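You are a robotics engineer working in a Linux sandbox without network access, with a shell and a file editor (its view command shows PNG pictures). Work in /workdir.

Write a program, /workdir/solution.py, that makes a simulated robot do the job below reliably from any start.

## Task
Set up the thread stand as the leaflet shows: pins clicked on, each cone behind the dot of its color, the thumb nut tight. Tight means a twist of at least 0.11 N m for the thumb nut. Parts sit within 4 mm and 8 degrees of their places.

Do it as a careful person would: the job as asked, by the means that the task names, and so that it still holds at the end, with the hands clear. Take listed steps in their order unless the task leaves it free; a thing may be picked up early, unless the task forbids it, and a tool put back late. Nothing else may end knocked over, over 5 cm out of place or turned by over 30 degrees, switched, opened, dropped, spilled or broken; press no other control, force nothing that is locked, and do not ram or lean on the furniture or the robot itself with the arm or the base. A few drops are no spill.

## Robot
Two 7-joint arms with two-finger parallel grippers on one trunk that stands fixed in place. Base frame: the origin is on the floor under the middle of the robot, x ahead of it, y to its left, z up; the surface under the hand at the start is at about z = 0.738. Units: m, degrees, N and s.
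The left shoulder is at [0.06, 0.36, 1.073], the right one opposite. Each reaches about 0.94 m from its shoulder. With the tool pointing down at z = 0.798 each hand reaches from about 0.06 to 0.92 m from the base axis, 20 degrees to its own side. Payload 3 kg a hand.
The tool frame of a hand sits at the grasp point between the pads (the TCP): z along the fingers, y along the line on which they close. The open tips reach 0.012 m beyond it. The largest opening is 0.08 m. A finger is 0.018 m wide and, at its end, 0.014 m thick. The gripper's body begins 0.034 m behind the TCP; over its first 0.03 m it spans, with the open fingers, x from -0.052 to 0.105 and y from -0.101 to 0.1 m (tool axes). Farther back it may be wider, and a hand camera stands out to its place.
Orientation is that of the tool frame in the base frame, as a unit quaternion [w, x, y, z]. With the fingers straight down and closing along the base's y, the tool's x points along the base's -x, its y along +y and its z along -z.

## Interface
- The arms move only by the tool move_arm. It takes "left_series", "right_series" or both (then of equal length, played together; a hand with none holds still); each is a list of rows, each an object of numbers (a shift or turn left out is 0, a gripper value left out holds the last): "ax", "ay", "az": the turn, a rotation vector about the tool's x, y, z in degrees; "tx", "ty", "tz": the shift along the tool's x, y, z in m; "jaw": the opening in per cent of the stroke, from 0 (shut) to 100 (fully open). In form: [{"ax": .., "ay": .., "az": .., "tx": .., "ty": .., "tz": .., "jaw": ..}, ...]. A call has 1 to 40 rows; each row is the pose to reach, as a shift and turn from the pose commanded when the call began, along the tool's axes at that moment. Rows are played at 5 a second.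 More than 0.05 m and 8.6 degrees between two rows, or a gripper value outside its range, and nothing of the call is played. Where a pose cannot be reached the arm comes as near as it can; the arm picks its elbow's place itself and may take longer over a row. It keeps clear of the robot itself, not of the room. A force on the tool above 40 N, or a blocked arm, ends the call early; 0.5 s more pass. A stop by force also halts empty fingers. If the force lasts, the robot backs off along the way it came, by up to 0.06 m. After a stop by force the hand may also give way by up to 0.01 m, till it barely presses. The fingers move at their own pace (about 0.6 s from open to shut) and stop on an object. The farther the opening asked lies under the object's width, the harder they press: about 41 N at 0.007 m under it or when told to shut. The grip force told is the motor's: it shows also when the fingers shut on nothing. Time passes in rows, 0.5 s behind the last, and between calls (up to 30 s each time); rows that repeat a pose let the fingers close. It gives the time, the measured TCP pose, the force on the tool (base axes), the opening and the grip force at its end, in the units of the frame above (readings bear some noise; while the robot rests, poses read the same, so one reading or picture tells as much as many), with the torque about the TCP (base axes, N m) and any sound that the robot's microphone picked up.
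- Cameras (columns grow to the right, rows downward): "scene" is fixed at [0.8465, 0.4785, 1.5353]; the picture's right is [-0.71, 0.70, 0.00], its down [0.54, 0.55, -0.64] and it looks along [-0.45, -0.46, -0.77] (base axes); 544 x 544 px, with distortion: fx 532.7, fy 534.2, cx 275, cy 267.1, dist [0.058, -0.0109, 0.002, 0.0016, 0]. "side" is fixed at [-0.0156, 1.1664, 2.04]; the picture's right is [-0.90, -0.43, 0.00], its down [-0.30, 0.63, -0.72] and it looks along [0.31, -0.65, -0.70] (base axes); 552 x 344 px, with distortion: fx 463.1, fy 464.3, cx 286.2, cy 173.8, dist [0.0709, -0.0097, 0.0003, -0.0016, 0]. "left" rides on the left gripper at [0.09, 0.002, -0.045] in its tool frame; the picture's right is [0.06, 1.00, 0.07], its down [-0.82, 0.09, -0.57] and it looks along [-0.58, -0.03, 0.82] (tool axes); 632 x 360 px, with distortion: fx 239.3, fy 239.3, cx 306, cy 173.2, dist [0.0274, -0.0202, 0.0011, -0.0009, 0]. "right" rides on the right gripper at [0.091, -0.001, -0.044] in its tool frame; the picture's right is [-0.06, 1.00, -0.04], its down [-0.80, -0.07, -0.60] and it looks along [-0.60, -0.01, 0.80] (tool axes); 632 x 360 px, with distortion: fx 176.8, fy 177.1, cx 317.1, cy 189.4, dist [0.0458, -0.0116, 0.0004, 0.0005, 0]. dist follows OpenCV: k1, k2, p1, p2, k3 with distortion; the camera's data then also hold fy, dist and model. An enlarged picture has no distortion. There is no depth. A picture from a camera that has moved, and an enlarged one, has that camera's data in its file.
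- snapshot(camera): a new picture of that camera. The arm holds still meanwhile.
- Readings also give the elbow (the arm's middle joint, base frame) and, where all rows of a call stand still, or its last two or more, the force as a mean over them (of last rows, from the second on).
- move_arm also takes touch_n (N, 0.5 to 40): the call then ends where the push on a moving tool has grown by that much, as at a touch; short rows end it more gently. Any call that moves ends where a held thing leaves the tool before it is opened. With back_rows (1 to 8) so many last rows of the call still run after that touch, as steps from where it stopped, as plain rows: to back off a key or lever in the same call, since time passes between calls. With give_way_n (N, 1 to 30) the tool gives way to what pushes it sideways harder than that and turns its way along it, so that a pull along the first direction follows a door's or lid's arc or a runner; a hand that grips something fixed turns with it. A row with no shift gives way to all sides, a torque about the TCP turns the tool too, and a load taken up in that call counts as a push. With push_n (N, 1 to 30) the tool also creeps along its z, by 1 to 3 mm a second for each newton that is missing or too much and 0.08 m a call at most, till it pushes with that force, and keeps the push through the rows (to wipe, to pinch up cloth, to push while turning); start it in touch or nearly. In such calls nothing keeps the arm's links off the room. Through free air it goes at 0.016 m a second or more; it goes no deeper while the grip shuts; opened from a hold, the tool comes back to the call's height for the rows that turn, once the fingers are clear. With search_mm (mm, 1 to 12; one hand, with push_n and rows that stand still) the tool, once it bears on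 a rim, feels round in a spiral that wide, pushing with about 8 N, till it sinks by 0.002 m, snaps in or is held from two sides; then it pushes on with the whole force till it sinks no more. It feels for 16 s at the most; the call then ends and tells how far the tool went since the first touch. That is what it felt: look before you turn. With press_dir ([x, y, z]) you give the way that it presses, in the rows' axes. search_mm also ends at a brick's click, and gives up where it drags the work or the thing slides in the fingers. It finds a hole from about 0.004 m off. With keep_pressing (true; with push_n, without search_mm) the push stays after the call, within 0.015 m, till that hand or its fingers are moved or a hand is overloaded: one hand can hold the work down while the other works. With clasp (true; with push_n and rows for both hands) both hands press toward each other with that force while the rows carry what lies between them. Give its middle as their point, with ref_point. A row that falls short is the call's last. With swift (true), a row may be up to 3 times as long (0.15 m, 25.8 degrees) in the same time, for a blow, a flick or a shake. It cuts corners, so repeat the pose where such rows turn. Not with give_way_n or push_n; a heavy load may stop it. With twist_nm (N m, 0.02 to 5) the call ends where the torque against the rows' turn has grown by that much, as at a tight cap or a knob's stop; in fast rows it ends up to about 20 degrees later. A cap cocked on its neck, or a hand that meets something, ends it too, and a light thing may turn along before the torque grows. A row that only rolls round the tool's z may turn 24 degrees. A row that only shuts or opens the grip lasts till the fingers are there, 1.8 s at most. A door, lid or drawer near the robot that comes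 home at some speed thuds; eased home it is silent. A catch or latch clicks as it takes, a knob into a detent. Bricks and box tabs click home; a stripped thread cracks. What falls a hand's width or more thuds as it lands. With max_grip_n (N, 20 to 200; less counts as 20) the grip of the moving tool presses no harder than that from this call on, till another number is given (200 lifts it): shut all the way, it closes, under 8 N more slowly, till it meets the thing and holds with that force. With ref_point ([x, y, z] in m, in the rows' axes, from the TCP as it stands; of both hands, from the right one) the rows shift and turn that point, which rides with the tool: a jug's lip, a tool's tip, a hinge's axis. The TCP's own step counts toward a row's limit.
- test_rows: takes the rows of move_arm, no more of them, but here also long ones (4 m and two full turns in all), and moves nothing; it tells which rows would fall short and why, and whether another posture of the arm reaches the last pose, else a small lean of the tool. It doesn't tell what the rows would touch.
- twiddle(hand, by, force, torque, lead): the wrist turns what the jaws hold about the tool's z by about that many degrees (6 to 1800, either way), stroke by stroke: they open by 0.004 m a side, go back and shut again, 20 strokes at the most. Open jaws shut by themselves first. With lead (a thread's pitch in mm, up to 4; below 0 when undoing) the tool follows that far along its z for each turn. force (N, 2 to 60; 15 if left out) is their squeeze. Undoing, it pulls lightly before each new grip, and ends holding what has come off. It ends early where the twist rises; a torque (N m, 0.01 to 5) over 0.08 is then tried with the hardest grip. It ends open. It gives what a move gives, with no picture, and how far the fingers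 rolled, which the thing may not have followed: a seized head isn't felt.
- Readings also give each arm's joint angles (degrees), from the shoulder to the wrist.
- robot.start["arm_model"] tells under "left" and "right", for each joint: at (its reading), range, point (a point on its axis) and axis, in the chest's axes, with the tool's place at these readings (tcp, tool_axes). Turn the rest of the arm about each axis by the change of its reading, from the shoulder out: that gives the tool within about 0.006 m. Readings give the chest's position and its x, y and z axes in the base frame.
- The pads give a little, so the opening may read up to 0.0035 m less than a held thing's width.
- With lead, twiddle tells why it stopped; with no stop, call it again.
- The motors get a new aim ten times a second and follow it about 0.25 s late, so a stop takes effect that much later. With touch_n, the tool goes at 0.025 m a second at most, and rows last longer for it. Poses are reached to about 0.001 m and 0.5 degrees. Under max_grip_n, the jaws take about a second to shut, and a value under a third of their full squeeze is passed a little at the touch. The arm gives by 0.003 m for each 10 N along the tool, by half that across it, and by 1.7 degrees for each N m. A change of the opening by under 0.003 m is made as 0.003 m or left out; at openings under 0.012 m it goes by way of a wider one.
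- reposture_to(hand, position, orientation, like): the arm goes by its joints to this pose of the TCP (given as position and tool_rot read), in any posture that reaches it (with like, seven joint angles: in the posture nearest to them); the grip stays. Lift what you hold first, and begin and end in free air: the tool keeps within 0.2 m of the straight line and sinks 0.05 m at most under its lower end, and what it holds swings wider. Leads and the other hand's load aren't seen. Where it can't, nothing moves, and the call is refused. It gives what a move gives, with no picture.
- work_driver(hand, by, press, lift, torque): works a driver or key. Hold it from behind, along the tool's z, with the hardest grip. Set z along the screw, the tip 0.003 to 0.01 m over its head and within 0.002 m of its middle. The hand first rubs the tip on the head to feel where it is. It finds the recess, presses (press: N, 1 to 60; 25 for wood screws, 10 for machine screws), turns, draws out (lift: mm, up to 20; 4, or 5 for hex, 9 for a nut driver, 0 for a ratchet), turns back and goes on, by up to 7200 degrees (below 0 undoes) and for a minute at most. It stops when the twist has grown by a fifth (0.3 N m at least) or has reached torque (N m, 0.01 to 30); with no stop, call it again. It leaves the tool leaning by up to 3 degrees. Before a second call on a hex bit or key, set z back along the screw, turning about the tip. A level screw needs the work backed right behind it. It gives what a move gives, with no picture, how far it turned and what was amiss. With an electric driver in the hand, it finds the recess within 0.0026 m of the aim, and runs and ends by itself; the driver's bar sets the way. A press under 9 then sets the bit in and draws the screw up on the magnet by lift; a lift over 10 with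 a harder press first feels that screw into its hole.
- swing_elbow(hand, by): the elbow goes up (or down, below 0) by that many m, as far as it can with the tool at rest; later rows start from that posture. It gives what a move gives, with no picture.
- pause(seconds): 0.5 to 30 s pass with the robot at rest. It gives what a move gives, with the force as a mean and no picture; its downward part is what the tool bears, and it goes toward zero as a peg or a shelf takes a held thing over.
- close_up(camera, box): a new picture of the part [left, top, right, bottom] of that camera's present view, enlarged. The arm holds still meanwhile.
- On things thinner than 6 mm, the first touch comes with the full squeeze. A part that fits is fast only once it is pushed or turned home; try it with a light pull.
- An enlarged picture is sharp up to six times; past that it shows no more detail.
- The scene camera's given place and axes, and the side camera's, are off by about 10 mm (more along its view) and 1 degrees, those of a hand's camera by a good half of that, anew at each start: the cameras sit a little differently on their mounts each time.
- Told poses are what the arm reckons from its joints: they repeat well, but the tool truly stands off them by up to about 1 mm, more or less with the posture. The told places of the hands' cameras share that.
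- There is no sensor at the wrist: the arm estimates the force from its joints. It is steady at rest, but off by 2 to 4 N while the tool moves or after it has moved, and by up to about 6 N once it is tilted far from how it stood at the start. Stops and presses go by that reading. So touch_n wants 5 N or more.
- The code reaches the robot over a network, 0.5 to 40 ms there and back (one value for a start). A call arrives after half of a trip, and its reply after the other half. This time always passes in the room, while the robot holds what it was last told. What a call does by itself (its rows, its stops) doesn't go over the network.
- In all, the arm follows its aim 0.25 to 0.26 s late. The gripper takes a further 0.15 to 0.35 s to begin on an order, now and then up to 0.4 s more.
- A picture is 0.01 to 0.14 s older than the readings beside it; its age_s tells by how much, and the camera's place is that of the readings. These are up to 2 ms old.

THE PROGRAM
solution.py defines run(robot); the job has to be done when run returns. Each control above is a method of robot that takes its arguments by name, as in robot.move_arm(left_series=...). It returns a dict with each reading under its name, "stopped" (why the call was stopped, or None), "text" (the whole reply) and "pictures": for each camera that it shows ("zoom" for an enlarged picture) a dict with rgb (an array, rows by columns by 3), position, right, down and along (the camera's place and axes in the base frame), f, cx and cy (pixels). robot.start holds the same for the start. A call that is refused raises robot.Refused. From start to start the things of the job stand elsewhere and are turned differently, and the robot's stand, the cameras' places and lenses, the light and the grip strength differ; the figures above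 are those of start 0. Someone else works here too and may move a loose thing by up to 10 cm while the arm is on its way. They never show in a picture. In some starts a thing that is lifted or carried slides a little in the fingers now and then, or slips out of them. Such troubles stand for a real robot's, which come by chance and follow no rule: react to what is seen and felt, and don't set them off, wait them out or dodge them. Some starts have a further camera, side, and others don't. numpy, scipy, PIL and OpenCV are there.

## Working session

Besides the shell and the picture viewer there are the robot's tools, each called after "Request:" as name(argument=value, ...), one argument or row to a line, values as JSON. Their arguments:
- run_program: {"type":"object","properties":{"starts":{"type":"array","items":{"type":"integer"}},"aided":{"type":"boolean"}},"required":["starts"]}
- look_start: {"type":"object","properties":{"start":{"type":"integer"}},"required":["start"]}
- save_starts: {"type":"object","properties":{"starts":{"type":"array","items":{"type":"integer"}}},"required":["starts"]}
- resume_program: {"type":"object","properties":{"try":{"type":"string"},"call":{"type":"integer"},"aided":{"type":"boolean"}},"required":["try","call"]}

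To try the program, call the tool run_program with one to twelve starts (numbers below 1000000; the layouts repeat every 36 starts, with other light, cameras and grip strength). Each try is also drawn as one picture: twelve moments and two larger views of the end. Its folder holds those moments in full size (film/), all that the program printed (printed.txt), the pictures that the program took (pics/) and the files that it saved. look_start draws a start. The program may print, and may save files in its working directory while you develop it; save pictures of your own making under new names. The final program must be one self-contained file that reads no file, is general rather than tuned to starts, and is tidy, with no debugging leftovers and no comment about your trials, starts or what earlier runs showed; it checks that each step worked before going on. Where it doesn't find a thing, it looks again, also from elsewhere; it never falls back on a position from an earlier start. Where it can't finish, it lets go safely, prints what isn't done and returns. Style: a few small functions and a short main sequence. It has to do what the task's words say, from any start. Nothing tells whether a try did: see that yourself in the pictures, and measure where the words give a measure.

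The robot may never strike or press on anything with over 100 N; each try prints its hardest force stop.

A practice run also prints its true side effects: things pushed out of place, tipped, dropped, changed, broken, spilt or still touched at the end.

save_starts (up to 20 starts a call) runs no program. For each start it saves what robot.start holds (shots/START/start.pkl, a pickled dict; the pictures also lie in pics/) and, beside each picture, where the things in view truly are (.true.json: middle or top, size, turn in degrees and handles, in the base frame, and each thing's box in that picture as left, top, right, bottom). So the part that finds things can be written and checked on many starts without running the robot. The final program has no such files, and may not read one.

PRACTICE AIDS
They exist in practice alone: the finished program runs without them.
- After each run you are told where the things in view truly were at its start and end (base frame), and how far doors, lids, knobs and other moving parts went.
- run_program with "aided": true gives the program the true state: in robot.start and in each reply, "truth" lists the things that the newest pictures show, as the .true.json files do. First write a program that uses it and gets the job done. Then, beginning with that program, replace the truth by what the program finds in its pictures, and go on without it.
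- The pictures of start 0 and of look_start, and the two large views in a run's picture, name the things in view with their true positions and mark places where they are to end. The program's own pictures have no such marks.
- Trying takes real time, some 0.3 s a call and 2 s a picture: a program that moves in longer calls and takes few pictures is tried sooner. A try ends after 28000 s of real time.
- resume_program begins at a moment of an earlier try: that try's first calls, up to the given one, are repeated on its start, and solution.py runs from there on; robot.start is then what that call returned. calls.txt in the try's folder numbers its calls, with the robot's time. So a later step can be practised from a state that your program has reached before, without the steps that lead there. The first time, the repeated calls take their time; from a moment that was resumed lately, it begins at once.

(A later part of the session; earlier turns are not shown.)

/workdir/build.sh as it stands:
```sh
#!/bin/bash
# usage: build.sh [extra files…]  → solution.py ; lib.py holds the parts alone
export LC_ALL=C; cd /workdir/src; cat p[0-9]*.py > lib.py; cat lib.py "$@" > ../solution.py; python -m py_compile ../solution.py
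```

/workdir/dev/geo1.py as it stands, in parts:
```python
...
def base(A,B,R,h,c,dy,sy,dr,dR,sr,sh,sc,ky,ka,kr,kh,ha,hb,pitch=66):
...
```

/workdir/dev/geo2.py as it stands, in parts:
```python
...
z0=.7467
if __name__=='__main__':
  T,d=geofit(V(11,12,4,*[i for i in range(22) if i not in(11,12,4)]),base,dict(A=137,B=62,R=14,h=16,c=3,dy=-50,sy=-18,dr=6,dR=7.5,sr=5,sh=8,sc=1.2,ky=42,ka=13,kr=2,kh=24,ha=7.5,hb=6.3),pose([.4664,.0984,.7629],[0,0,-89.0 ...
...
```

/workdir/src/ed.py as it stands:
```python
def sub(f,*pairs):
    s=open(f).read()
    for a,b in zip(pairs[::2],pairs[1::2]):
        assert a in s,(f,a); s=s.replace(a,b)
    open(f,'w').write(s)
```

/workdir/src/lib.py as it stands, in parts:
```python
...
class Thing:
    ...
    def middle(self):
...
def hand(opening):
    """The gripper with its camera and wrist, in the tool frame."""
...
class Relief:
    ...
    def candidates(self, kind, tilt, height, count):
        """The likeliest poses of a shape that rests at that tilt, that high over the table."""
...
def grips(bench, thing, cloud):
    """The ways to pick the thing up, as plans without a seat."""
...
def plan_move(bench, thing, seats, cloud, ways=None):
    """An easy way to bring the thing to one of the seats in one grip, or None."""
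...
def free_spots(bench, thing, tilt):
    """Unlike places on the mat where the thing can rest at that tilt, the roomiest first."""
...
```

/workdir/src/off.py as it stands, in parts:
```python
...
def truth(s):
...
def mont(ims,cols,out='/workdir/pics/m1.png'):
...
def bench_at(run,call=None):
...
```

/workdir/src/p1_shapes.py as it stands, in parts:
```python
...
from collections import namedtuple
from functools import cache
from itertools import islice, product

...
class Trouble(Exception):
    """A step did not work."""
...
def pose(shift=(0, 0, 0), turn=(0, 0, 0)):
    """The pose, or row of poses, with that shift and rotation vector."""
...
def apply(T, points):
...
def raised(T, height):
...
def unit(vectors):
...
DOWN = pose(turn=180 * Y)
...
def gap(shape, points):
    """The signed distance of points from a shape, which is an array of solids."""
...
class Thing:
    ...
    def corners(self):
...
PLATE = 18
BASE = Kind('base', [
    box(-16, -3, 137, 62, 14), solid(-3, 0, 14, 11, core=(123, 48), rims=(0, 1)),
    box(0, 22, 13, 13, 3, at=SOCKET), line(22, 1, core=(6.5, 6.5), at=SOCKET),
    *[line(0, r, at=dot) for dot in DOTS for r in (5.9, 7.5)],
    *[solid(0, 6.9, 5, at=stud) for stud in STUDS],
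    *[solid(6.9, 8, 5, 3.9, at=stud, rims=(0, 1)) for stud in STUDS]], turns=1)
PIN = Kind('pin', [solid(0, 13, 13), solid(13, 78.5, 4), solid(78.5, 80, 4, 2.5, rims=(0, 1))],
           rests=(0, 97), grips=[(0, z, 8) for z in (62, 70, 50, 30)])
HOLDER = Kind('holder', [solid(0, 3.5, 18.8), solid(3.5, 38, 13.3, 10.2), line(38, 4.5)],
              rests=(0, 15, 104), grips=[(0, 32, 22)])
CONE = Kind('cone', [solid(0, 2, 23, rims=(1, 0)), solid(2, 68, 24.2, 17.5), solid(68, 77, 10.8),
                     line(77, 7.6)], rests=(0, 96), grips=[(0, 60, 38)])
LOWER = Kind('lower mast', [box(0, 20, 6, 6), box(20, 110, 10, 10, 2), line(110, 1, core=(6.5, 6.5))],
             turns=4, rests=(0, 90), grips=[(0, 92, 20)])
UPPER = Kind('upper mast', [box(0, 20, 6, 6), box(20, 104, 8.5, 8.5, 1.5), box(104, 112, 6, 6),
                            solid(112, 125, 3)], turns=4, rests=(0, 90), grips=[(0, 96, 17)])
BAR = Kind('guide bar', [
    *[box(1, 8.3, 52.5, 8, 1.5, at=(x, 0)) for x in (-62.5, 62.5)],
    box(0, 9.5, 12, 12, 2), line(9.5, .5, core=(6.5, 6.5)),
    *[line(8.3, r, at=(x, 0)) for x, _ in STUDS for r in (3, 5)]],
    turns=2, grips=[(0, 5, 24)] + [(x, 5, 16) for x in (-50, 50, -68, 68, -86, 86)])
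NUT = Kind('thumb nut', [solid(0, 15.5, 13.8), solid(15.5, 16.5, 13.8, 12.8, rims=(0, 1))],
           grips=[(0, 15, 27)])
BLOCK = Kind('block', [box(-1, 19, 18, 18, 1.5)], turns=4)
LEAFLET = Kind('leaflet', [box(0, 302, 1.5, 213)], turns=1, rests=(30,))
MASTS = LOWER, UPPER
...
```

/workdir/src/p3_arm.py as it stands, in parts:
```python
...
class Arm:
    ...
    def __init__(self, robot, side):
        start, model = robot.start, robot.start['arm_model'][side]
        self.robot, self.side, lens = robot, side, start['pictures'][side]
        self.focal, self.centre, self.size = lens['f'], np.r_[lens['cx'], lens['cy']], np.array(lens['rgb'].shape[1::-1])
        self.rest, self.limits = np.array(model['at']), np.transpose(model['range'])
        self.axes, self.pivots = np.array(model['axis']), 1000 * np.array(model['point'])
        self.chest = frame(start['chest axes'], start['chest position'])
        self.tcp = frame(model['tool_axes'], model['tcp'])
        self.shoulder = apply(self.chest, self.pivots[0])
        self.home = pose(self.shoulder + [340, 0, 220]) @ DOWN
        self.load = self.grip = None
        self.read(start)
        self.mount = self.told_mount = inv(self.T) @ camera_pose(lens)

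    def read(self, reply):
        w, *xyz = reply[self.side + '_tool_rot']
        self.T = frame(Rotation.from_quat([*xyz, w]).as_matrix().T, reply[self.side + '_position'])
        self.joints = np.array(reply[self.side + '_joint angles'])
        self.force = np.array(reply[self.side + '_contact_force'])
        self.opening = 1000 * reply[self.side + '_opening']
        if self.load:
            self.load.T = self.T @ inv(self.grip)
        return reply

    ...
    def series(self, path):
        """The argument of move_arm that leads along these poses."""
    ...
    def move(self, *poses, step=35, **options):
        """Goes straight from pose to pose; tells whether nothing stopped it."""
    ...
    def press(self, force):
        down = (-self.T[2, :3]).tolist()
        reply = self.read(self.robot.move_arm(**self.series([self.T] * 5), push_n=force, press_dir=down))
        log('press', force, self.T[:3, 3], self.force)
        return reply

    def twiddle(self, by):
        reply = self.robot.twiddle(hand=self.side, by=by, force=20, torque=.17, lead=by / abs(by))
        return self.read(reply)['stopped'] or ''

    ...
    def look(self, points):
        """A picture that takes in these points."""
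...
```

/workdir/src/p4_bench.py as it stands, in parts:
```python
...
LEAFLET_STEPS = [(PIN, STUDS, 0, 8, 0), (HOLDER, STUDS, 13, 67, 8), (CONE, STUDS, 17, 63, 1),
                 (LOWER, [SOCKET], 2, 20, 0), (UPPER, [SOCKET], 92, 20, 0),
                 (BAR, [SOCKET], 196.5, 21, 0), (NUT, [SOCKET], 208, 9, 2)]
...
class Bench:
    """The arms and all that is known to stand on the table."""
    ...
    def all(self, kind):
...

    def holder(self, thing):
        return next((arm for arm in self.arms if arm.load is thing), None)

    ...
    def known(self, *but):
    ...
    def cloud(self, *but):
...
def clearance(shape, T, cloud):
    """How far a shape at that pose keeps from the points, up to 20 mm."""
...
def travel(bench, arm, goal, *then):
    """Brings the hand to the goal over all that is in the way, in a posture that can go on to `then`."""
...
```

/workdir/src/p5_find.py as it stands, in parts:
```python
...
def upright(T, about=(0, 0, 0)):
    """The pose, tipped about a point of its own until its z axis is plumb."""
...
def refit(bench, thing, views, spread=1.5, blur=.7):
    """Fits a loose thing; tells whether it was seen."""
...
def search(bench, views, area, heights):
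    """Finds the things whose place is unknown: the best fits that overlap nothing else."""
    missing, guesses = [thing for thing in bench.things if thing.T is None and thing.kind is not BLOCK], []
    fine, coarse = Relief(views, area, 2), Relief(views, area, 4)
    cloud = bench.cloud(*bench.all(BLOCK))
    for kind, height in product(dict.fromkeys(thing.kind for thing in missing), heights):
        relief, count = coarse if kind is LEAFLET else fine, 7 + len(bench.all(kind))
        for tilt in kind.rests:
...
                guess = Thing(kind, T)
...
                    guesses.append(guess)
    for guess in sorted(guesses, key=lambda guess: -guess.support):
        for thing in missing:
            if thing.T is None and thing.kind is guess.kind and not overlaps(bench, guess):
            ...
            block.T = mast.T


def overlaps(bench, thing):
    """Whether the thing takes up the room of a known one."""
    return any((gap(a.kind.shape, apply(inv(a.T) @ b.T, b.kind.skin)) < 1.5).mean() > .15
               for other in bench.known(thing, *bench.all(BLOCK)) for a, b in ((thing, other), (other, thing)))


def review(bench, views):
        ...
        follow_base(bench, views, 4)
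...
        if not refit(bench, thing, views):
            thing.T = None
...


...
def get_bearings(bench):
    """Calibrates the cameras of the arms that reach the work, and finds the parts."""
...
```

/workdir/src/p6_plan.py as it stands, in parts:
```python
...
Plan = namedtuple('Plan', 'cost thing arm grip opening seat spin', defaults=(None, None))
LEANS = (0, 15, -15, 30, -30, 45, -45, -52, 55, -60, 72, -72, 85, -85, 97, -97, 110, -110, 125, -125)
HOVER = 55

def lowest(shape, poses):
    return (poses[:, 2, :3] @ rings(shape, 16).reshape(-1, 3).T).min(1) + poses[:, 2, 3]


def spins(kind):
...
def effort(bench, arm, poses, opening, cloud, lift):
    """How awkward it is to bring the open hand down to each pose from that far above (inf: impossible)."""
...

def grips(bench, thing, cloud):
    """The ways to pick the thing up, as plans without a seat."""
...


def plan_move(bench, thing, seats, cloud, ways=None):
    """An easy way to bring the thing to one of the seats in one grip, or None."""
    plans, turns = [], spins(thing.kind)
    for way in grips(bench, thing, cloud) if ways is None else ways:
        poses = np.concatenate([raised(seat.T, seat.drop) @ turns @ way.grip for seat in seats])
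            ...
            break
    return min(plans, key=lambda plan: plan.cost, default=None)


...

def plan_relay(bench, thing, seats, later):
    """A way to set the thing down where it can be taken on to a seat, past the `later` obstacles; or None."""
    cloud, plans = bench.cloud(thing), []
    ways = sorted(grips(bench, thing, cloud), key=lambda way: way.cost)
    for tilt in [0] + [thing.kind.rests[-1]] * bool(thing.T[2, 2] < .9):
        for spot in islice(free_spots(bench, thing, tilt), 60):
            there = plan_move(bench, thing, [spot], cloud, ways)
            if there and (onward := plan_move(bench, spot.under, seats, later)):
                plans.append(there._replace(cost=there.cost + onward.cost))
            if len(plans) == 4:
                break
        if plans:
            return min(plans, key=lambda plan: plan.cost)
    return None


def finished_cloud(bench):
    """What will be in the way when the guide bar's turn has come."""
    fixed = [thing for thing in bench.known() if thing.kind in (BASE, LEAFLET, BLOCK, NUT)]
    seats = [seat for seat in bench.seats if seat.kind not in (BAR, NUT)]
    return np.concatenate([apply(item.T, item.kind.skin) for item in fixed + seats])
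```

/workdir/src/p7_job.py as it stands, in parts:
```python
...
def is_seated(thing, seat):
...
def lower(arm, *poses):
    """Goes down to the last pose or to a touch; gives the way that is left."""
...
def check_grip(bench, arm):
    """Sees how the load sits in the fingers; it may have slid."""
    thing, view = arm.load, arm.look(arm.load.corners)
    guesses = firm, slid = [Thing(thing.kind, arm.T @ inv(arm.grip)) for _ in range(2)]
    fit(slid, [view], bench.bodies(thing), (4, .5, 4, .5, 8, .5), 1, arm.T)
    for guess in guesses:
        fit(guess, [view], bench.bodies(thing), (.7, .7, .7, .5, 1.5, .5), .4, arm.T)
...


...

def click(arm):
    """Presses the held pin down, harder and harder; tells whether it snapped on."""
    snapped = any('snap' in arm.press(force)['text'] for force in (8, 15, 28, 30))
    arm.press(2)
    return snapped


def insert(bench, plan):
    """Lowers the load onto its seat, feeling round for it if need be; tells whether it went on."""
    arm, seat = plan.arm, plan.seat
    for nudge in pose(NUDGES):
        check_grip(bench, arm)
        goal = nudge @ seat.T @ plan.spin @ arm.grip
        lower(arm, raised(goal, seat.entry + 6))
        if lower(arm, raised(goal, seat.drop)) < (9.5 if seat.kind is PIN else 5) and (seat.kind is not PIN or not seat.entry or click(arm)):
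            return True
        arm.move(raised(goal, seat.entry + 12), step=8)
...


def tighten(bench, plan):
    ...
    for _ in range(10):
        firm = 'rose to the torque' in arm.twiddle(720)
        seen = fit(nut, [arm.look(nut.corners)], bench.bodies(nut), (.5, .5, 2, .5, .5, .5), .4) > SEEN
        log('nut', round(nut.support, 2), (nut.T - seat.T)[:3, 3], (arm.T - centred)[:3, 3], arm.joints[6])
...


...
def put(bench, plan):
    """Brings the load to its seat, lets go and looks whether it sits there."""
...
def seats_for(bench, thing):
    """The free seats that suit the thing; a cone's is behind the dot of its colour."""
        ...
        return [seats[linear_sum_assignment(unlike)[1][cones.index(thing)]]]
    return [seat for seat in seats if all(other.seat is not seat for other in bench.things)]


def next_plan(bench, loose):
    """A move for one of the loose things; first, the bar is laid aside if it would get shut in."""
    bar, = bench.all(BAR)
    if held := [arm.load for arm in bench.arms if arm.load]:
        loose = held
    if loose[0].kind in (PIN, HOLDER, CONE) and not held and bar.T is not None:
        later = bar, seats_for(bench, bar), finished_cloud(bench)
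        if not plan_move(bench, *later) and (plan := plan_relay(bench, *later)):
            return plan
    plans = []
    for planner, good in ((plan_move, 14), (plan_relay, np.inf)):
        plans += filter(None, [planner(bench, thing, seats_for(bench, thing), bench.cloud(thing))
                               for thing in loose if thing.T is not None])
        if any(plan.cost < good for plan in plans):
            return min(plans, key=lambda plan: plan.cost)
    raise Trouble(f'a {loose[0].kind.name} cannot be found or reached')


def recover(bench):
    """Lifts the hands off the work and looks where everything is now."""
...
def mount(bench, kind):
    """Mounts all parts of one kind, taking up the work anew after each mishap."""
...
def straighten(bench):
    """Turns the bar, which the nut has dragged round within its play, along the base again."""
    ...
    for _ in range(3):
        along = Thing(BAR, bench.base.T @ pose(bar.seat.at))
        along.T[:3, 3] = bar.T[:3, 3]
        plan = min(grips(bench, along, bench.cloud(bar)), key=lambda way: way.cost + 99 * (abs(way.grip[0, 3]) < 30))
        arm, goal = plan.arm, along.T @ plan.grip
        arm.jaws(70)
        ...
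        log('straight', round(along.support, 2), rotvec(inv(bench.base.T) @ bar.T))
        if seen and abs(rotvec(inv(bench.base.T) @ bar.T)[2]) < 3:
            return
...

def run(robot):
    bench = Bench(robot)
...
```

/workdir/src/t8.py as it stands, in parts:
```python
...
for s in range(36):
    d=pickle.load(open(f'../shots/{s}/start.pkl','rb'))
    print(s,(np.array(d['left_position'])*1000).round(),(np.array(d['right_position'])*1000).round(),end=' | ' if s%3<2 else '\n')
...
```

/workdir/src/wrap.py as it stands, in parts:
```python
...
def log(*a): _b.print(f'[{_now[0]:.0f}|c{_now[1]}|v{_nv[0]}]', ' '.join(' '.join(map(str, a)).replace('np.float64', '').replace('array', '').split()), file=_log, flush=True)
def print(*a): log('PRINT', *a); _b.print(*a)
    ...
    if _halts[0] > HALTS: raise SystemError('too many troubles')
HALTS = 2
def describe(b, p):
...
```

```bash
cd /workdir/src; python - <<'E'
from ed import sub
sub('p3_arm.py',"torque=.17","torque=.25","        self.load = self.grip = None\n","        self.load, self.grip, self.snaps = None, None, 0\n",
"        if self.load:\n","        self.snaps += 'snap' in reply['text']\n        if self.load:\n",
"""        reply = self.read(self.robot.move_arm(**self.series([self.T] * 5), push_n=force, press_dir=down))
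        log('press', force, self.T[:3, 3], self.force)
        return reply
""","""        self.read(self.robot.move_arm(**self.series([self.T] * 5), push_n=force, press_dir=down))
        log('press', force, self.T[:3, 3], self.force)
""")
sub('p5_find.py',"""    for thing in bench.known(bench.base, *bench.all(BLOCK), *[arm.load for arm in bench.arms]):
""","""    mounted = [thing for thing in bench.things if thing.seat]
    covered = [a for a, b in product(mounted, mounted) if unit(b.seat.at - a.seat.at)[2] > .999]
    for thing in bench.known(bench.base, *bench.all(BLOCK), *covered, *[arm.load for arm in bench.arms]):
""","""        for tilt in kind.rests:
            for T in relief.candidates(kind, tilt, height + {BAR: 6, LEAFLET: -3}.get(kind, 0), count):
                guess = Thing(kind, T)
                if clearance(kind.shape, T, cloud) > -6 and refit(bench, guess, views, relief.cell):
                    guesses.append(guess)
""","""        poses = [seat.T for seat in bench.seats if seat.kind is kind and bench.mat]
        for tilt in kind.rests:
            poses += relief.candidates(kind, tilt, height + {BAR: 6, LEAFLET: -3}.get(kind, 0), count)
        guesses += [guess for T in poses if refit(bench, guess := Thing(kind, T), views, relief.cell)]
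""","    cloud = bench.cloud(*bench.all(BLOCK))\n","",
"""    return any((gap(a""","""    if any(seat.kind is thing.kind and is_seated(thing, seat) for seat in bench.free_seats()):
        return any(other.kind is thing.kind and norm(other.middle - thing.middle) < 10 for other in bench.known())
    return any((gap(a""")
sub('p4_bench.py',"    def holder(",'''    def free_seats(self):
        return [seat for seat in self.seats if all(thing.seat is not seat for thing in self.things)]

    def holder(''')
sub('p7_job.py',"if all(other.seat is not seat for other in bench.things)]","if seat in bench.free_seats()]",
"""    thing, view = arm.load, arm.look(arm.load.corners)
""","""    thing, view = arm.load, arm.look(arm.load.corners)
    if arm.opening < 3:
        raise Trouble(f'the {thing.kind.name} slipped out of the fingers')
""",'''def click(arm):
    """Presses the held pin down, harder and harder; tells whether it snapped on."""
    snapped = any('snap' in arm.press(force)['text'] for force in (8, 15, 28, 30))
    arm.press(2)
    return snapped
''','''def click(arm):
    """Presses the held pin down, harder and harder; tells whether it was heard to snap on."""
    for force in (8, 15, 24, 30):
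        if not arm.snaps:
            arm.press(force)
    if not arm.snaps:
        arm.move(raised(arm.T, -1.7))
    arm.press(2)
    return arm.snaps > 0
''',"""    arm, seat = plan.arm, plan.seat
    for nudge""","""    arm, seat = plan.arm, plan.seat
    arm.snaps, clicks = 0, seat.kind is PIN and seat.under is bench.base
    for nudge""","""        if lower(arm, raised(goal, seat.drop)) < (9.5 if seat.kind is PIN else 5) and (seat.kind is not PIN or not seat.entry or click(arm)):
""","""        left = lower(arm, raised(goal, seat.drop))
        if left < 13 and click(arm) if clicks else left < 6:
""","""        firm = 'rose to the torque' in arm.twiddle(720)
""","""        firm = all('rose to the torque' in arm.twiddle(by) for by in (720, 90))
""","bench.base.T @ pose(bar.seat.at))","bench.base.T @ pose(bar.seat.at, -2 * Z))","[2]) < 3:","[2] + 2) < 2.5:")
s=open('p7_job.py').read()
s=s[:s.index('def run(')]+'''def withdraw(bench):
    """Sets down what the hands still hold and takes them clear of the work."""
    for arm in bench.arms:
        with suppress(Trouble, bench.robot.Refused):
            if thing := arm.load:
                spots = [spot for tilt in {0, thing.kind.rests[-1]} for spot in islice(free_spots(bench, thing, tilt), 20)]
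                if plan := plan_move(bench, thing, spots, bench.cloud(thing)):
                    put(bench, plan)
        with suppress(Trouble, bench.robot.Refused):
            travel(bench, arm, arm.home)


def run(robot):
    bench = Bench(robot)
    try:
        get_bearings(bench)
        for kind, *_ in LEAFLET_STEPS:
            mount(bench, kind)
        straighten(bench)
    except (Trouble, robot.Refused) as trouble:
        print(f'Not finished: {trouble}. Not mounted:', [t.kind.name for t in bench.things if t.kind.grips and not t.seat])
    withdraw(bench)
'''
open('p7_job.py','w').write(s)
sub('p1_shapes.py',"from functools","from contextlib import suppress\nfrom functools")
sub('wrap.py',"HALTS = 2","HALTS = 3","[-900:]","[-400:]")
E
../build.sh wrap.py; python - <<'E'
import pickle
s=pickle.load(open('/workdir/shots/0/start.pkl','rb'));print('snap' in s['text'],s['text'][-200:])
E
cat > sim.py <<'E'
from off import *
def bench_of(s):
    rs=[os.path.dirname(f) for f in sorted(glob.glob('../runs/*/scene_*.pkl')) if int(re.search(r'start(\d+)',f)[1])%36==s]
    if rs: return bench_at(os.path.basename(rs[0]))
    class R: start=pickle.load(open(f'../shots/{s}/start.pkl','rb'))
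    b=Bench(R);TR=truth(s);B=[t for t in TR if t.kind is BASE][0];b.floor=B.T[2,3]-PLATE
    for t in TR:
        if t.kind is PIN and t.tilt>50:
            t.T=t.T@pose([0,0,40],(96.7-t.tilt)*Y)@pose([0,0,-40]);t.T=raised(t.T,b.floor-t.corners[:,2].min())
        if t.kind is BAR:t.T=upright(t.T)
        for k in [t.kind]+[BLOCK]*(t.kind in MASTS): m=next(x for x in b.all(k) if x.T is None);m.T=t.T
        if t.kind is CONE: m.colour=[['red','blue','yellow','black'].index(t.name.split()[0])]
    for i in range(4): b.seats[8+i].colour=[i]
    b.workers=[a for a in b.arms if norm(a.shoulder-B.middle)<930]
    b.mat=Delaunay(b.cloud()[1:,:2]);b.supports=apply(b.all(BAR)[0].T,BAR.skin)
    return b
def desc(p):
    a=np.degrees(np.arccos(np.clip(-p.grip[2,2],-1,1)))*np.sign(p.grip[2,0])
    return f"{p.arm.side[0]}{round(a) or ''}"+(f"x{p.grip[0,3]:.0f}" if p.thing.kind is BAR else '')+f":{p.cost:.0f}"
if __name__=='__main__':
  for s in map(int,sys.argv[1:]):
    t0=time.time();b=bench_of(s);o=[]
    for kind in(PIN,HOLDER,CONE,LOWER,UPPER,BAR,NUT):
        o.append('|')
        while (loose:=[t for t in b.all(kind) if not t.seat and t.T is not None]) and len(o)<50:
            try:p=next_plan(b,loose)
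            except Trouble: o.append('FAIL');t=loose[0];t.seat=seats_for(b,t)[0];t.T=t.seat.T;continue
            relay=p.seat.under is not b.base
            if relay or p.cost>6: o.append(('>' if p.seat.T[2,2]>.5 else '_')*relay+desc(p))
            p.thing.T=p.seat.T;p.thing.seat=None if relay else p.seat
    print(s,*o,f'{time.time()-t0:.0f}s',flush=True)
E
cat > simall.sh <<'E'
export OMP_NUM_THREADS=1 OPENBLAS_NUM_THREADS=1; (timeout 560 python sim.py $(seq 0 2 35) > /tmp/a.txt 2>&1 & timeout 560 python sim.py $(seq 1 2 35) > /tmp/b.txt 2>&1; wait); cat /tmp/a.txt /tmp/b.txt | sort -n
E
bash simall.sh
```

```text
False nt angles: [12.6, 1.9, 4.5, 115.8, -0.2, 62.4, 16.9]
right_elbow: [0.1489, -0.3341, 1.386]
chest position: [-0.0001, 0.0, 1.0729]
chest axes: [[1.0, 0.0004, 0.0], [-0.0004, 1.0, 0.0], [0.0, 0.0, 1.0]]
0 | _r-97:18 l-60:11 | l:7 r-30:8 | l15:6 | | | r-15x-50:7 | 31s
1 | _r110:24 l-60:10 | r15:6 l:7 r15:8 | r:7 | | | l30x50:9 | 31s
2 | >rx-50:12 r-52:9 r-52:13 | r-30:8 | | | | | 30s
3 | >r-15x0:17 l-60:12 | r:6 | l-30:6 l45:7 | | | | 48s
4 | r-52:8 _l97:13 l-52:8 _l110:15 l-52:9 _l-97:14 l-60:9 | r15:9 | l-30:6 l45:7 | | | | 102s
5 | _l-97:13 l-60:9 _l-97:14 l-60:9 FAIL | l-30:7 | | | | rx50:6 | 59s
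6 | l-60:9 | | l-30:7 | | | r-15x86:12 | 50s
7 | l-60:14 _l-97:14 l-52:9 _l-97:13 r-52:8 _l-97:14 r-52:10 | | | | | rx-68:9 | 120s
8 | r-52:9 _l-97:14 l-60:9 | | | | | rx-68:9 | 28s
9 | l15:6 l-60:13 _l-97:16 l-52:10 _l-110:20 l-52:11 | l15:6 l30:6 | | | | l30x50:8 | 42s
10 | r-52:12 r-52:16 >r-52:18 | l15:6 | | | | l-15x-68:8 | 52s
11 | l-60:9 _l-97:13 r-52:8 _l-97:15 l-52:10 _r97:18 l-52:11 | | | | | | FAIL 117s
12 | >r-15x-68:18 r-60:9 l-60:10 _l-97:16 r-52:11 _r-97:17 l-52:11 | r-30:8 | | | | | 73s
13 | >r-52:14 | l-15:13 | | | | | 24s
14 | _l97:15 l-60:10 l-52:18 l-60:10 _l-97:17 l-60:10 | l:6 | | | | r-15x50:7 | 173s
15 | | | | | | lx-86:12 | 13s
17 | l-60:8 l-60:9 _l97:14 l-60:9 | | | | | rx50:6 | 37s
```

```bash
cd /workdir/src; export OMP_NUM_THREADS=1 OPENBLAS_NUM_THREADS=1; python -m cProfile -s cumtime sim.py 8 | grep "lib.py\|rotation\|_rot" | head -16 | cut -c1-120 & cat > t1.py <<'E'
from sim import *
b=bench_of(5);k=0
t=min(b.all(PIN),key=lambda t:norm(t.middle[:2]-[708,303]))
for o in b.all(PIN):
    if o is not t:o.T=b.seats[3-k].T;o.seat=b.seats[3-k];k+=1
W=list(grips(b,t,b.cloud(t)));print([desc(w) for w in W])
b2=bench_of(11);n=b2.all(NUT)[0]
for kind in(PIN,HOLDER,CONE,LOWER,UPPER,BAR):
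    for o,s in zip(b2.all(kind),[s for s in b2.seats if s.kind is kind]):o.T=s.T;o.seat=s
print([desc(w) for w in grips(b2,n,b2.cloud(n))],n.T[:3,2])
mont([top(b,[(t.T@w.grip,hand(w.opening)) for w in W[:1]]),top(b2)],2)
E
python t1.py; wait
```

```text
['l-72:16', 'l-72:22', 'l85:21', 'l-85:4', 'l-85:20', 'l-85:8', 'l97:14', 'l97:11', 'l97:16', 'l97:17', 'l97:15', 'l-97:4', 'l-97:3', 'l-97:16', 'l-97:8', 'l-97:7', 'l110:10', 'l110:7', 'l110:6', 'l110:14', 'l110:11', 'l110:10', 'l-110:5', 'l-110:12', 'l-110:4', 'l-110:4', 'l-110:9', 'l-110:16', 'l-110:8', 'l-110:8', 'l125:6', 'l125:6', 'l125:10', 'l125:10', 'l-125:5', 'l-125:6', 'l-125:6', 'l-125:6', 'l-125:9', 'l-125:10', 'l-125:10', 'l-125:10']
[] [ 0. -0.  1.]
       16    0.001    0.000   35.254    2.203 lib.py:1077(next_plan)
       75    0.056    0.001   33.361    0.445 lib.py:866(plan_move)
     9408    0.342    0.000   32.782    0.003 lib.py:828(effort)
     1417    0.213    0.000   23.272    0.016 lib.py:845(grips)
     2272    1.842    0.001   21.238    0.009 lib.py:433(solve)
    40254    2.605    0.000   12.276    0.000 lib.py:423(chain)
        1    0.001    0.001   12.236   12.236 lib.py:897(plan_relay)
    25099    1.348    0.000    9.802    0.000 lib.py:574(clearance)
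   591648    4.680    0.000    8.943    0.000 lib.py:28(pose)
    25129    1.968    0.000    4.397    0.000 lib.py:87(gap)
    37990    0.988    0.000    3.204    0.000 lib.py:42(rotvec)
    49881    1.096    0.000    1.950    0.000 lib.py:99(rings)
    50258    1.459    0.000    1.467    0.000 lib.py:92(corner)
    24762    0.137    0.000    1.187    0.000 lib.py:820(lowest)
    32043    0.796    0.000    0.796    0.000 lib.py:46(apply)
        1    0.000    0.000    0.445    0.445 lib.py:1(<module>)
```

View /workdir/pics/m1.png

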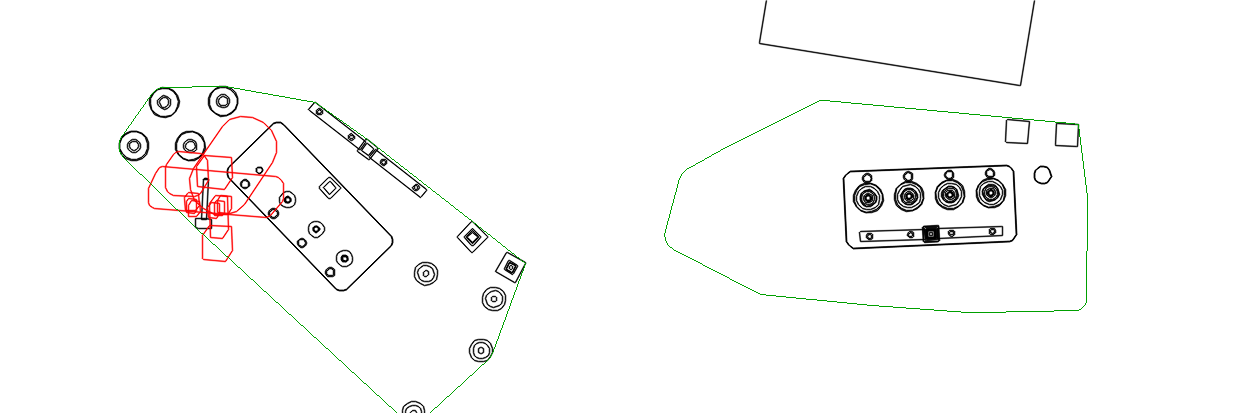

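```bash
cd /workdir/src; python - <<'E'
from ed import sub
s=open('p6_plan.py').read()
a,b=s.index('def grips('),s.index('def plan_move(')
s=s[:a]+'''def grips(bench, thing, cloud, steepest=180):
    """The ways to pick the thing up, as plans without a seat; those that have failed come dearer."""
    kind, arms = thing.kind, sorted(bench.workers, key=lambda arm: norm(arm.shoulder - thing.middle))
    if arm := bench.holder(thing):
        yield Plan(0, thing, arm, arm.grip, round(arm.opening) + 9)
        return
    leans = [lean for lean in LEANS if abs(lean) <= steepest * (kind is not NUT)]
    for lean, (rank, (x, z, width)), arm in product(leans, enumerate(kind.grips), arms):
        plain = pose([x, 0, z]) @ DOWN @ pose(turn=lean * Y)
        poses = thing.T @ spins(kind) @ plain
        rise = (thing.corners[:, 2].min() + 1.5 - lowest(hand(width + 11)[:6], poses)).clip(0)
        poses[:, 2, 3] += rise
        poses, cost = poses[rise < 12], rank / 2 + rise[rise < 12] / 5
        for tried, T in bench.failures:
            cost += 6 * (arm is tried) * (norm(poses - T, axis=(1, 2)) < 5) * (poses[:, :3, 0] @ T[:3, 0] > .9)
        for opening, dearer in ((width + 11, 0), (width + 6, 4)):
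            if len(poses) and clearance(hand(opening), plain, kind.skin) > 2:
                total = cost + dearer + effort(bench, arm, poses, opening, cloud, HOVER)
                if total.min() < np.inf:
                    yield Plan(total.min(), thing, arm, inv(thing.T) @ poses[total.argmin()], opening)
                    break


'''+s[b:]
a=s.index('def plan_relay(')
s=s[:a]+'''def plan_relay(bench, thing, seats, later):
    """A way to set the thing down where it can be taken on to a seat, past the `later` obstacles; or None.

    It is stood up if that can be done; else it is laid so that it can be mounted or stood up next.
    """
    cloud, stands = bench.cloud(thing), list(islice(free_spots(bench, thing, 0), 40))
    options = [(stands, seats, 60)]
    if thing.T[2, 2] < .9:
        lairs = list(islice(free_spots(bench, thing, thing.kind.rests[-1]), 40))
        options += [(lairs, seats, 180), (lairs, stands[:8], 180)]
    for spots, goals, steepest in options:
        ways, plans = sorted(grips(bench, thing, cloud, steepest), key=lambda way: way.cost)[:16], []
        for spot in spots:
            there = len(plans) < 4 and plan_move(bench, thing, [spot], cloud, ways)
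            if there and (onward := plan_move(bench, spot.under, goals, later)):
                plans.append(there._replace(cost=there.cost + onward.cost))
        if plans:
            return cheapest(plans)
    return None


def later_cloud(bench, thing):
    """What will be in the way when the thing's turn has come."""
    fixed = [other for other in bench.known(thing) if other.kind in (BASE, LEAFLET, BLOCK, NUT)]
    before = takewhile(lambda seat: seat.kind is not thing.kind, bench.seats)
    return np.concatenate([apply(item.T, item.kind.skin) for item in (*fixed, *before)])


'''
open('p6_plan.py','w').write(s)
sub('p6_plan.py',"grips(bench, thing, cloud) if ways is None","grips(bench, thing, cloud, 60) if ways is None",
"    return min(plans, key=lambda plan: plan.cost, default=None)","    return cheapest(plans)",
"def lowest(",'''def cheapest(plans):
    return min(filter(None, plans), key=lambda plan: plan.cost, default=None)


def lowest(''')
sub('p1_shapes.py',"islice, product","islice, product, takewhile")
s=open('p7_job.py').read()
a,b=s.index('def next_plan('),s.index('def recover(')
s=s[:a]+'''def next_plan(bench, loose):
    """A move for one of the loose things; but first, bar and nut are laid aside if they would get shut in."""
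    held = [arm.load for arm in bench.arms if arm.load]
    for late in bench.known(*loose):
        if late.kind in (BAR, NUT) and not late.seat and not held:
            task = bench, late, seats_for(bench, late), later_cloud(bench, late)
            if not plan_move(*task) and (plan := plan_relay(*task)):
                return plan
    tasks = [(bench, thing, seats_for(bench, thing), bench.cloud(thing)) for thing in held or loose if thing.T is not None]
    plan = cheapest(plan_move(*task) for task in tasks)
    if not plan or plan.cost > 14:
        plan = cheapest([plan, next(filter(None, (plan_relay(*task) for task in tasks)), None)])
    if not plan:
        raise Trouble(f'a {loose[0].kind.name} cannot be found or reached')
    return plan


'''+s[b:]
s=s.replace("plan = min(grips(bench, along, bench.cloud(bar)), key=lambda way: way.cost + 99 * (abs(way.grip[0, 3]) < 30))\n","plan = cheapest(way for way in grips(bench, along, bench.cloud(bar), 15) if abs(way.grip[0, 3]) > 30)\n")
open('p7_job.py','w').write(s)
E
../build.sh wrap.py; bash simall.sh
```

```text
0 | _r-97:18 l-60:11 | l:7 r-30:8 | l15:6 | | | r-15x-50:7 | 23s
1 | _r110:24 l-60:10 | r30:6 l:7 r15:8 | r:7 | | | l30x50:9 | 21s
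2 | >rx-50:12 r-52:9 r-52:13 | r-30:8 | | | | | 16s
3 | >r-15x0:17 l-60:12 | r:6 | l-30:6 l45:7 | | | | 32s
4 | r-52:8 _l97:13 l-52:8 _l110:15 l-52:9 _l-97:14 l-60:9 | r15:9 | l-30:6 l45:7 | | | | 42s
5 | _l-97:13 l-60:9 _l-97:14 l-60:10 _l-97:16 l-60:8 | l-30:7 | | | | rx50:6 | 32s
6 | l-60:9 | | l-30:7 | | | r-15x86:12 | 43s
7 | l-60:14 _l-97:14 l-60:9 _l-97:15 l-52:10 _l-97:15 r-52:10 | | | | | rx-68:9 | 44s
8 | r-52:9 _l-97:14 l-60:9 | | | | | rx-68:9 | 14s
9 | l-60:13 _l-97:16 l-52:10 _l-110:20 l-52:11 | l15:6 l30:6 | | | | l30x50:8 | 16s
10 | r-52:12 r-52:16 >r-52:18 | l15:6 | | | | l-15x-68:8 | 33s
11 | >r:7 l-60:9 _l-97:14 l-52:9 _l-97:15 r-60:10 _l97:17 l-52:10 | | | | | | 22s
12 | >r-15x-68:18 r-60:9 l-60:10 _l-97:16 r-52:11 _r-97:17 l-52:11 | r-30:8 | | | | | 20s
13 | >r-52:14 | l-15:13 | | | | | 17s
14 | _r-97:17 l-60:10 _l-97:17 l-60:10 r-52:11 _l-97:16 l-60:10 | l:6 | | | | r-15x50:7 | 33s
15 | | | | | | lx-86:12 | 16s
16 | r-52:9 r-52:9 _l97:14 l-60:10 | r30:7 | >l-45:10 | | | | 28s
17 | l-60:8 l-60:9 _l97:14 l-60:9 | | | | | rx50:6 | 20s
18 | _l-97:15 l-52:10 _l-97:17 l-60:12 | l:6 r15:8 | | | | r-15x50:7 | 43s
19 | l-60:12 _l97:15 l-52:9 l-60:15 _l110:18 l-52:10 | | | | | l-30x-50:10 | 16s
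20 | r-60:9 l-60:10 _l97:14 l-60:9 _l-97:15 l-60:12 | r45:7 r-30:9 | | | | r-30x-86:12 | 24s
21 | >rx0:11 l-60:9 _l-97:17 r-60:11 | | | | | | 15s
22 | _l-97:15 l-60:9 _l-97:13 l-60:9 | r30:9 | | | | rx-68:6 | 29s
23 | l-60:9 _l-97:15 r-52:9 _l97:14 l-60:10 | r:7 | FAIL | | | | 31s
24 | _l125:18 r-60:9 _l-97:13 l-52:8 _l-97:13 l-60:9 | | | | | | 27s
25 | l-60:9 l-60:11 l-60:12 _l-97:14 l-52:9 | | | | | r-15x-50:7 | 27s
26 | l-60:8 _l-97:13 l-60:9 _l-97:13 l-60:9 | l-30:8 | | | | rx-68:8 | 45s
27 | _l97:20 l-60:9 _l-97:16 r-52:11 | r-30:7 | | | | r-15x-68:8 | 40s
28 | >rx-50:13 l-52:11 _l-97:14 r-60:10 | l:6 r-30:7 | r30:7 | | | | 24s
29 | r-52:8 _l110:15 l-60:9 _r-97:15 l-60:10 _r97:17 r-60:10 | | | | | | 42s
30 | _l-97:13 l-60:8 _l-97:13 l-60:9 | l:7 l15:8 | | | | rx50:11 | 27s
31 | r-52:9 | r:6 r30:9 | l-45:11 | | | | 24s
32 | _l-97:17 l-60:8 | | | | | rx86:8 | 42s
33 | _l97:14 l-60:9 _l-97:14 l-52:9 | r30:10 | | | | rx-68:6 | 40s
34 | l-52:8 r-60:10 _l-97:13 l-60:9 | r15:6 | | | | rx-86:9 | 24s
35 | _l-97:14 l-60:9 | l45:10 | l-30:6 | | | | 25s
```

```bash
cd /workdir/src; cat > t1.py <<'E'
from sim import *
b=bench_of(23)
for t in b.all(CONE): print(t.middle,[desc(w) for w in grips(b,t,b.cloud(t))],[desc(w) for w in grips(b,t,b.cloud(*b.all(CONE)))])
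for s in range(36):
    b=bench_of(s);d=max((min(norm((a.shoulder-t.middle)[:2]) for a in b.workers),t.kind.name[:3]) for t in b.known() if t.kind.grips);print(s,round(d[0]),d[1],len(b.workers),end='; ')
E
python t1.py
```

```text
[795.  83. 791.] ['l:2', 'l15:2', 'l-15:2', 'l30:3', 'r30:3', 'l-30:3', 'r-30:3', 'l45:3', 'r45:4', 'l-45:3', 'l55:3', 'r55:5', 'l72:9'] ['l:2', 'l15:2', 'l-15:2', 'l30:3', 'r30:3', 'l-30:3', 'r-30:3', 'l45:3', 'r45:4', 'l-45:3', 'l55:3', 'r55:4', 'l72:4', 'r72:10', 'l85:4']
[858. -39. 791.] ['r30:3', 'r-30:3', 'r45:4', 'l45:4', 'r-45:4', 'r55:4', 'l55:6', 'r72:5', 'r85:9'] ['r30:3', 'r-30:3', 'r45:4', 'l45:4', 'r-45:4', 'r55:4', 'l55:5', 'r72:5', 'l72:6', 'r85:9']
[916.  64. 791.] ['l45:7'] ['l45:7', 'l-45:7', 'l55:6']
[870. 162. 791.] ['l15:2', 'l-15:2', 'l30:3', 'l-30:3', 'l45:3', 'l-45:3', 'l55:4', 'l72:4', 'l85:4'] ['l15:2', 'l-15:2', 'l30:3', 'l-30:3', 'l45:3', 'l-45:3', 'l55:4', 'l72:4', 'l85:4']
0 591 gui 2; 1 550 upp 2; 2 847 con 2; 3 890 con 2; 4 891 con 2; 5 817 con 2; 6 880 con 2; 7 820 con 2; 8 721 gui 2; 9 673 con 1; 10 647 upp 2; 11 734 gui 2; 12 838 gui 2; 13 862 con 2; 14 699 gui 2; 15 819 upp 2; 16 890 con 2; 17 804 gui 2; 18 789 gui 2; 19 677 con 1; 20 822 con 2; 21 864 con 2; 22 851 con 2; 23 906 con 2; 24 842 con 2; 25 857 con 2; 26 825 con 2; 27 803 gui 2; 28 879 con 2; 29 821 con 2; 30 839 con 2; 31 891 con 2; 32 870 con 2; 33 808 con 2; 34 866 con 2; 35 880 con 2; 
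```

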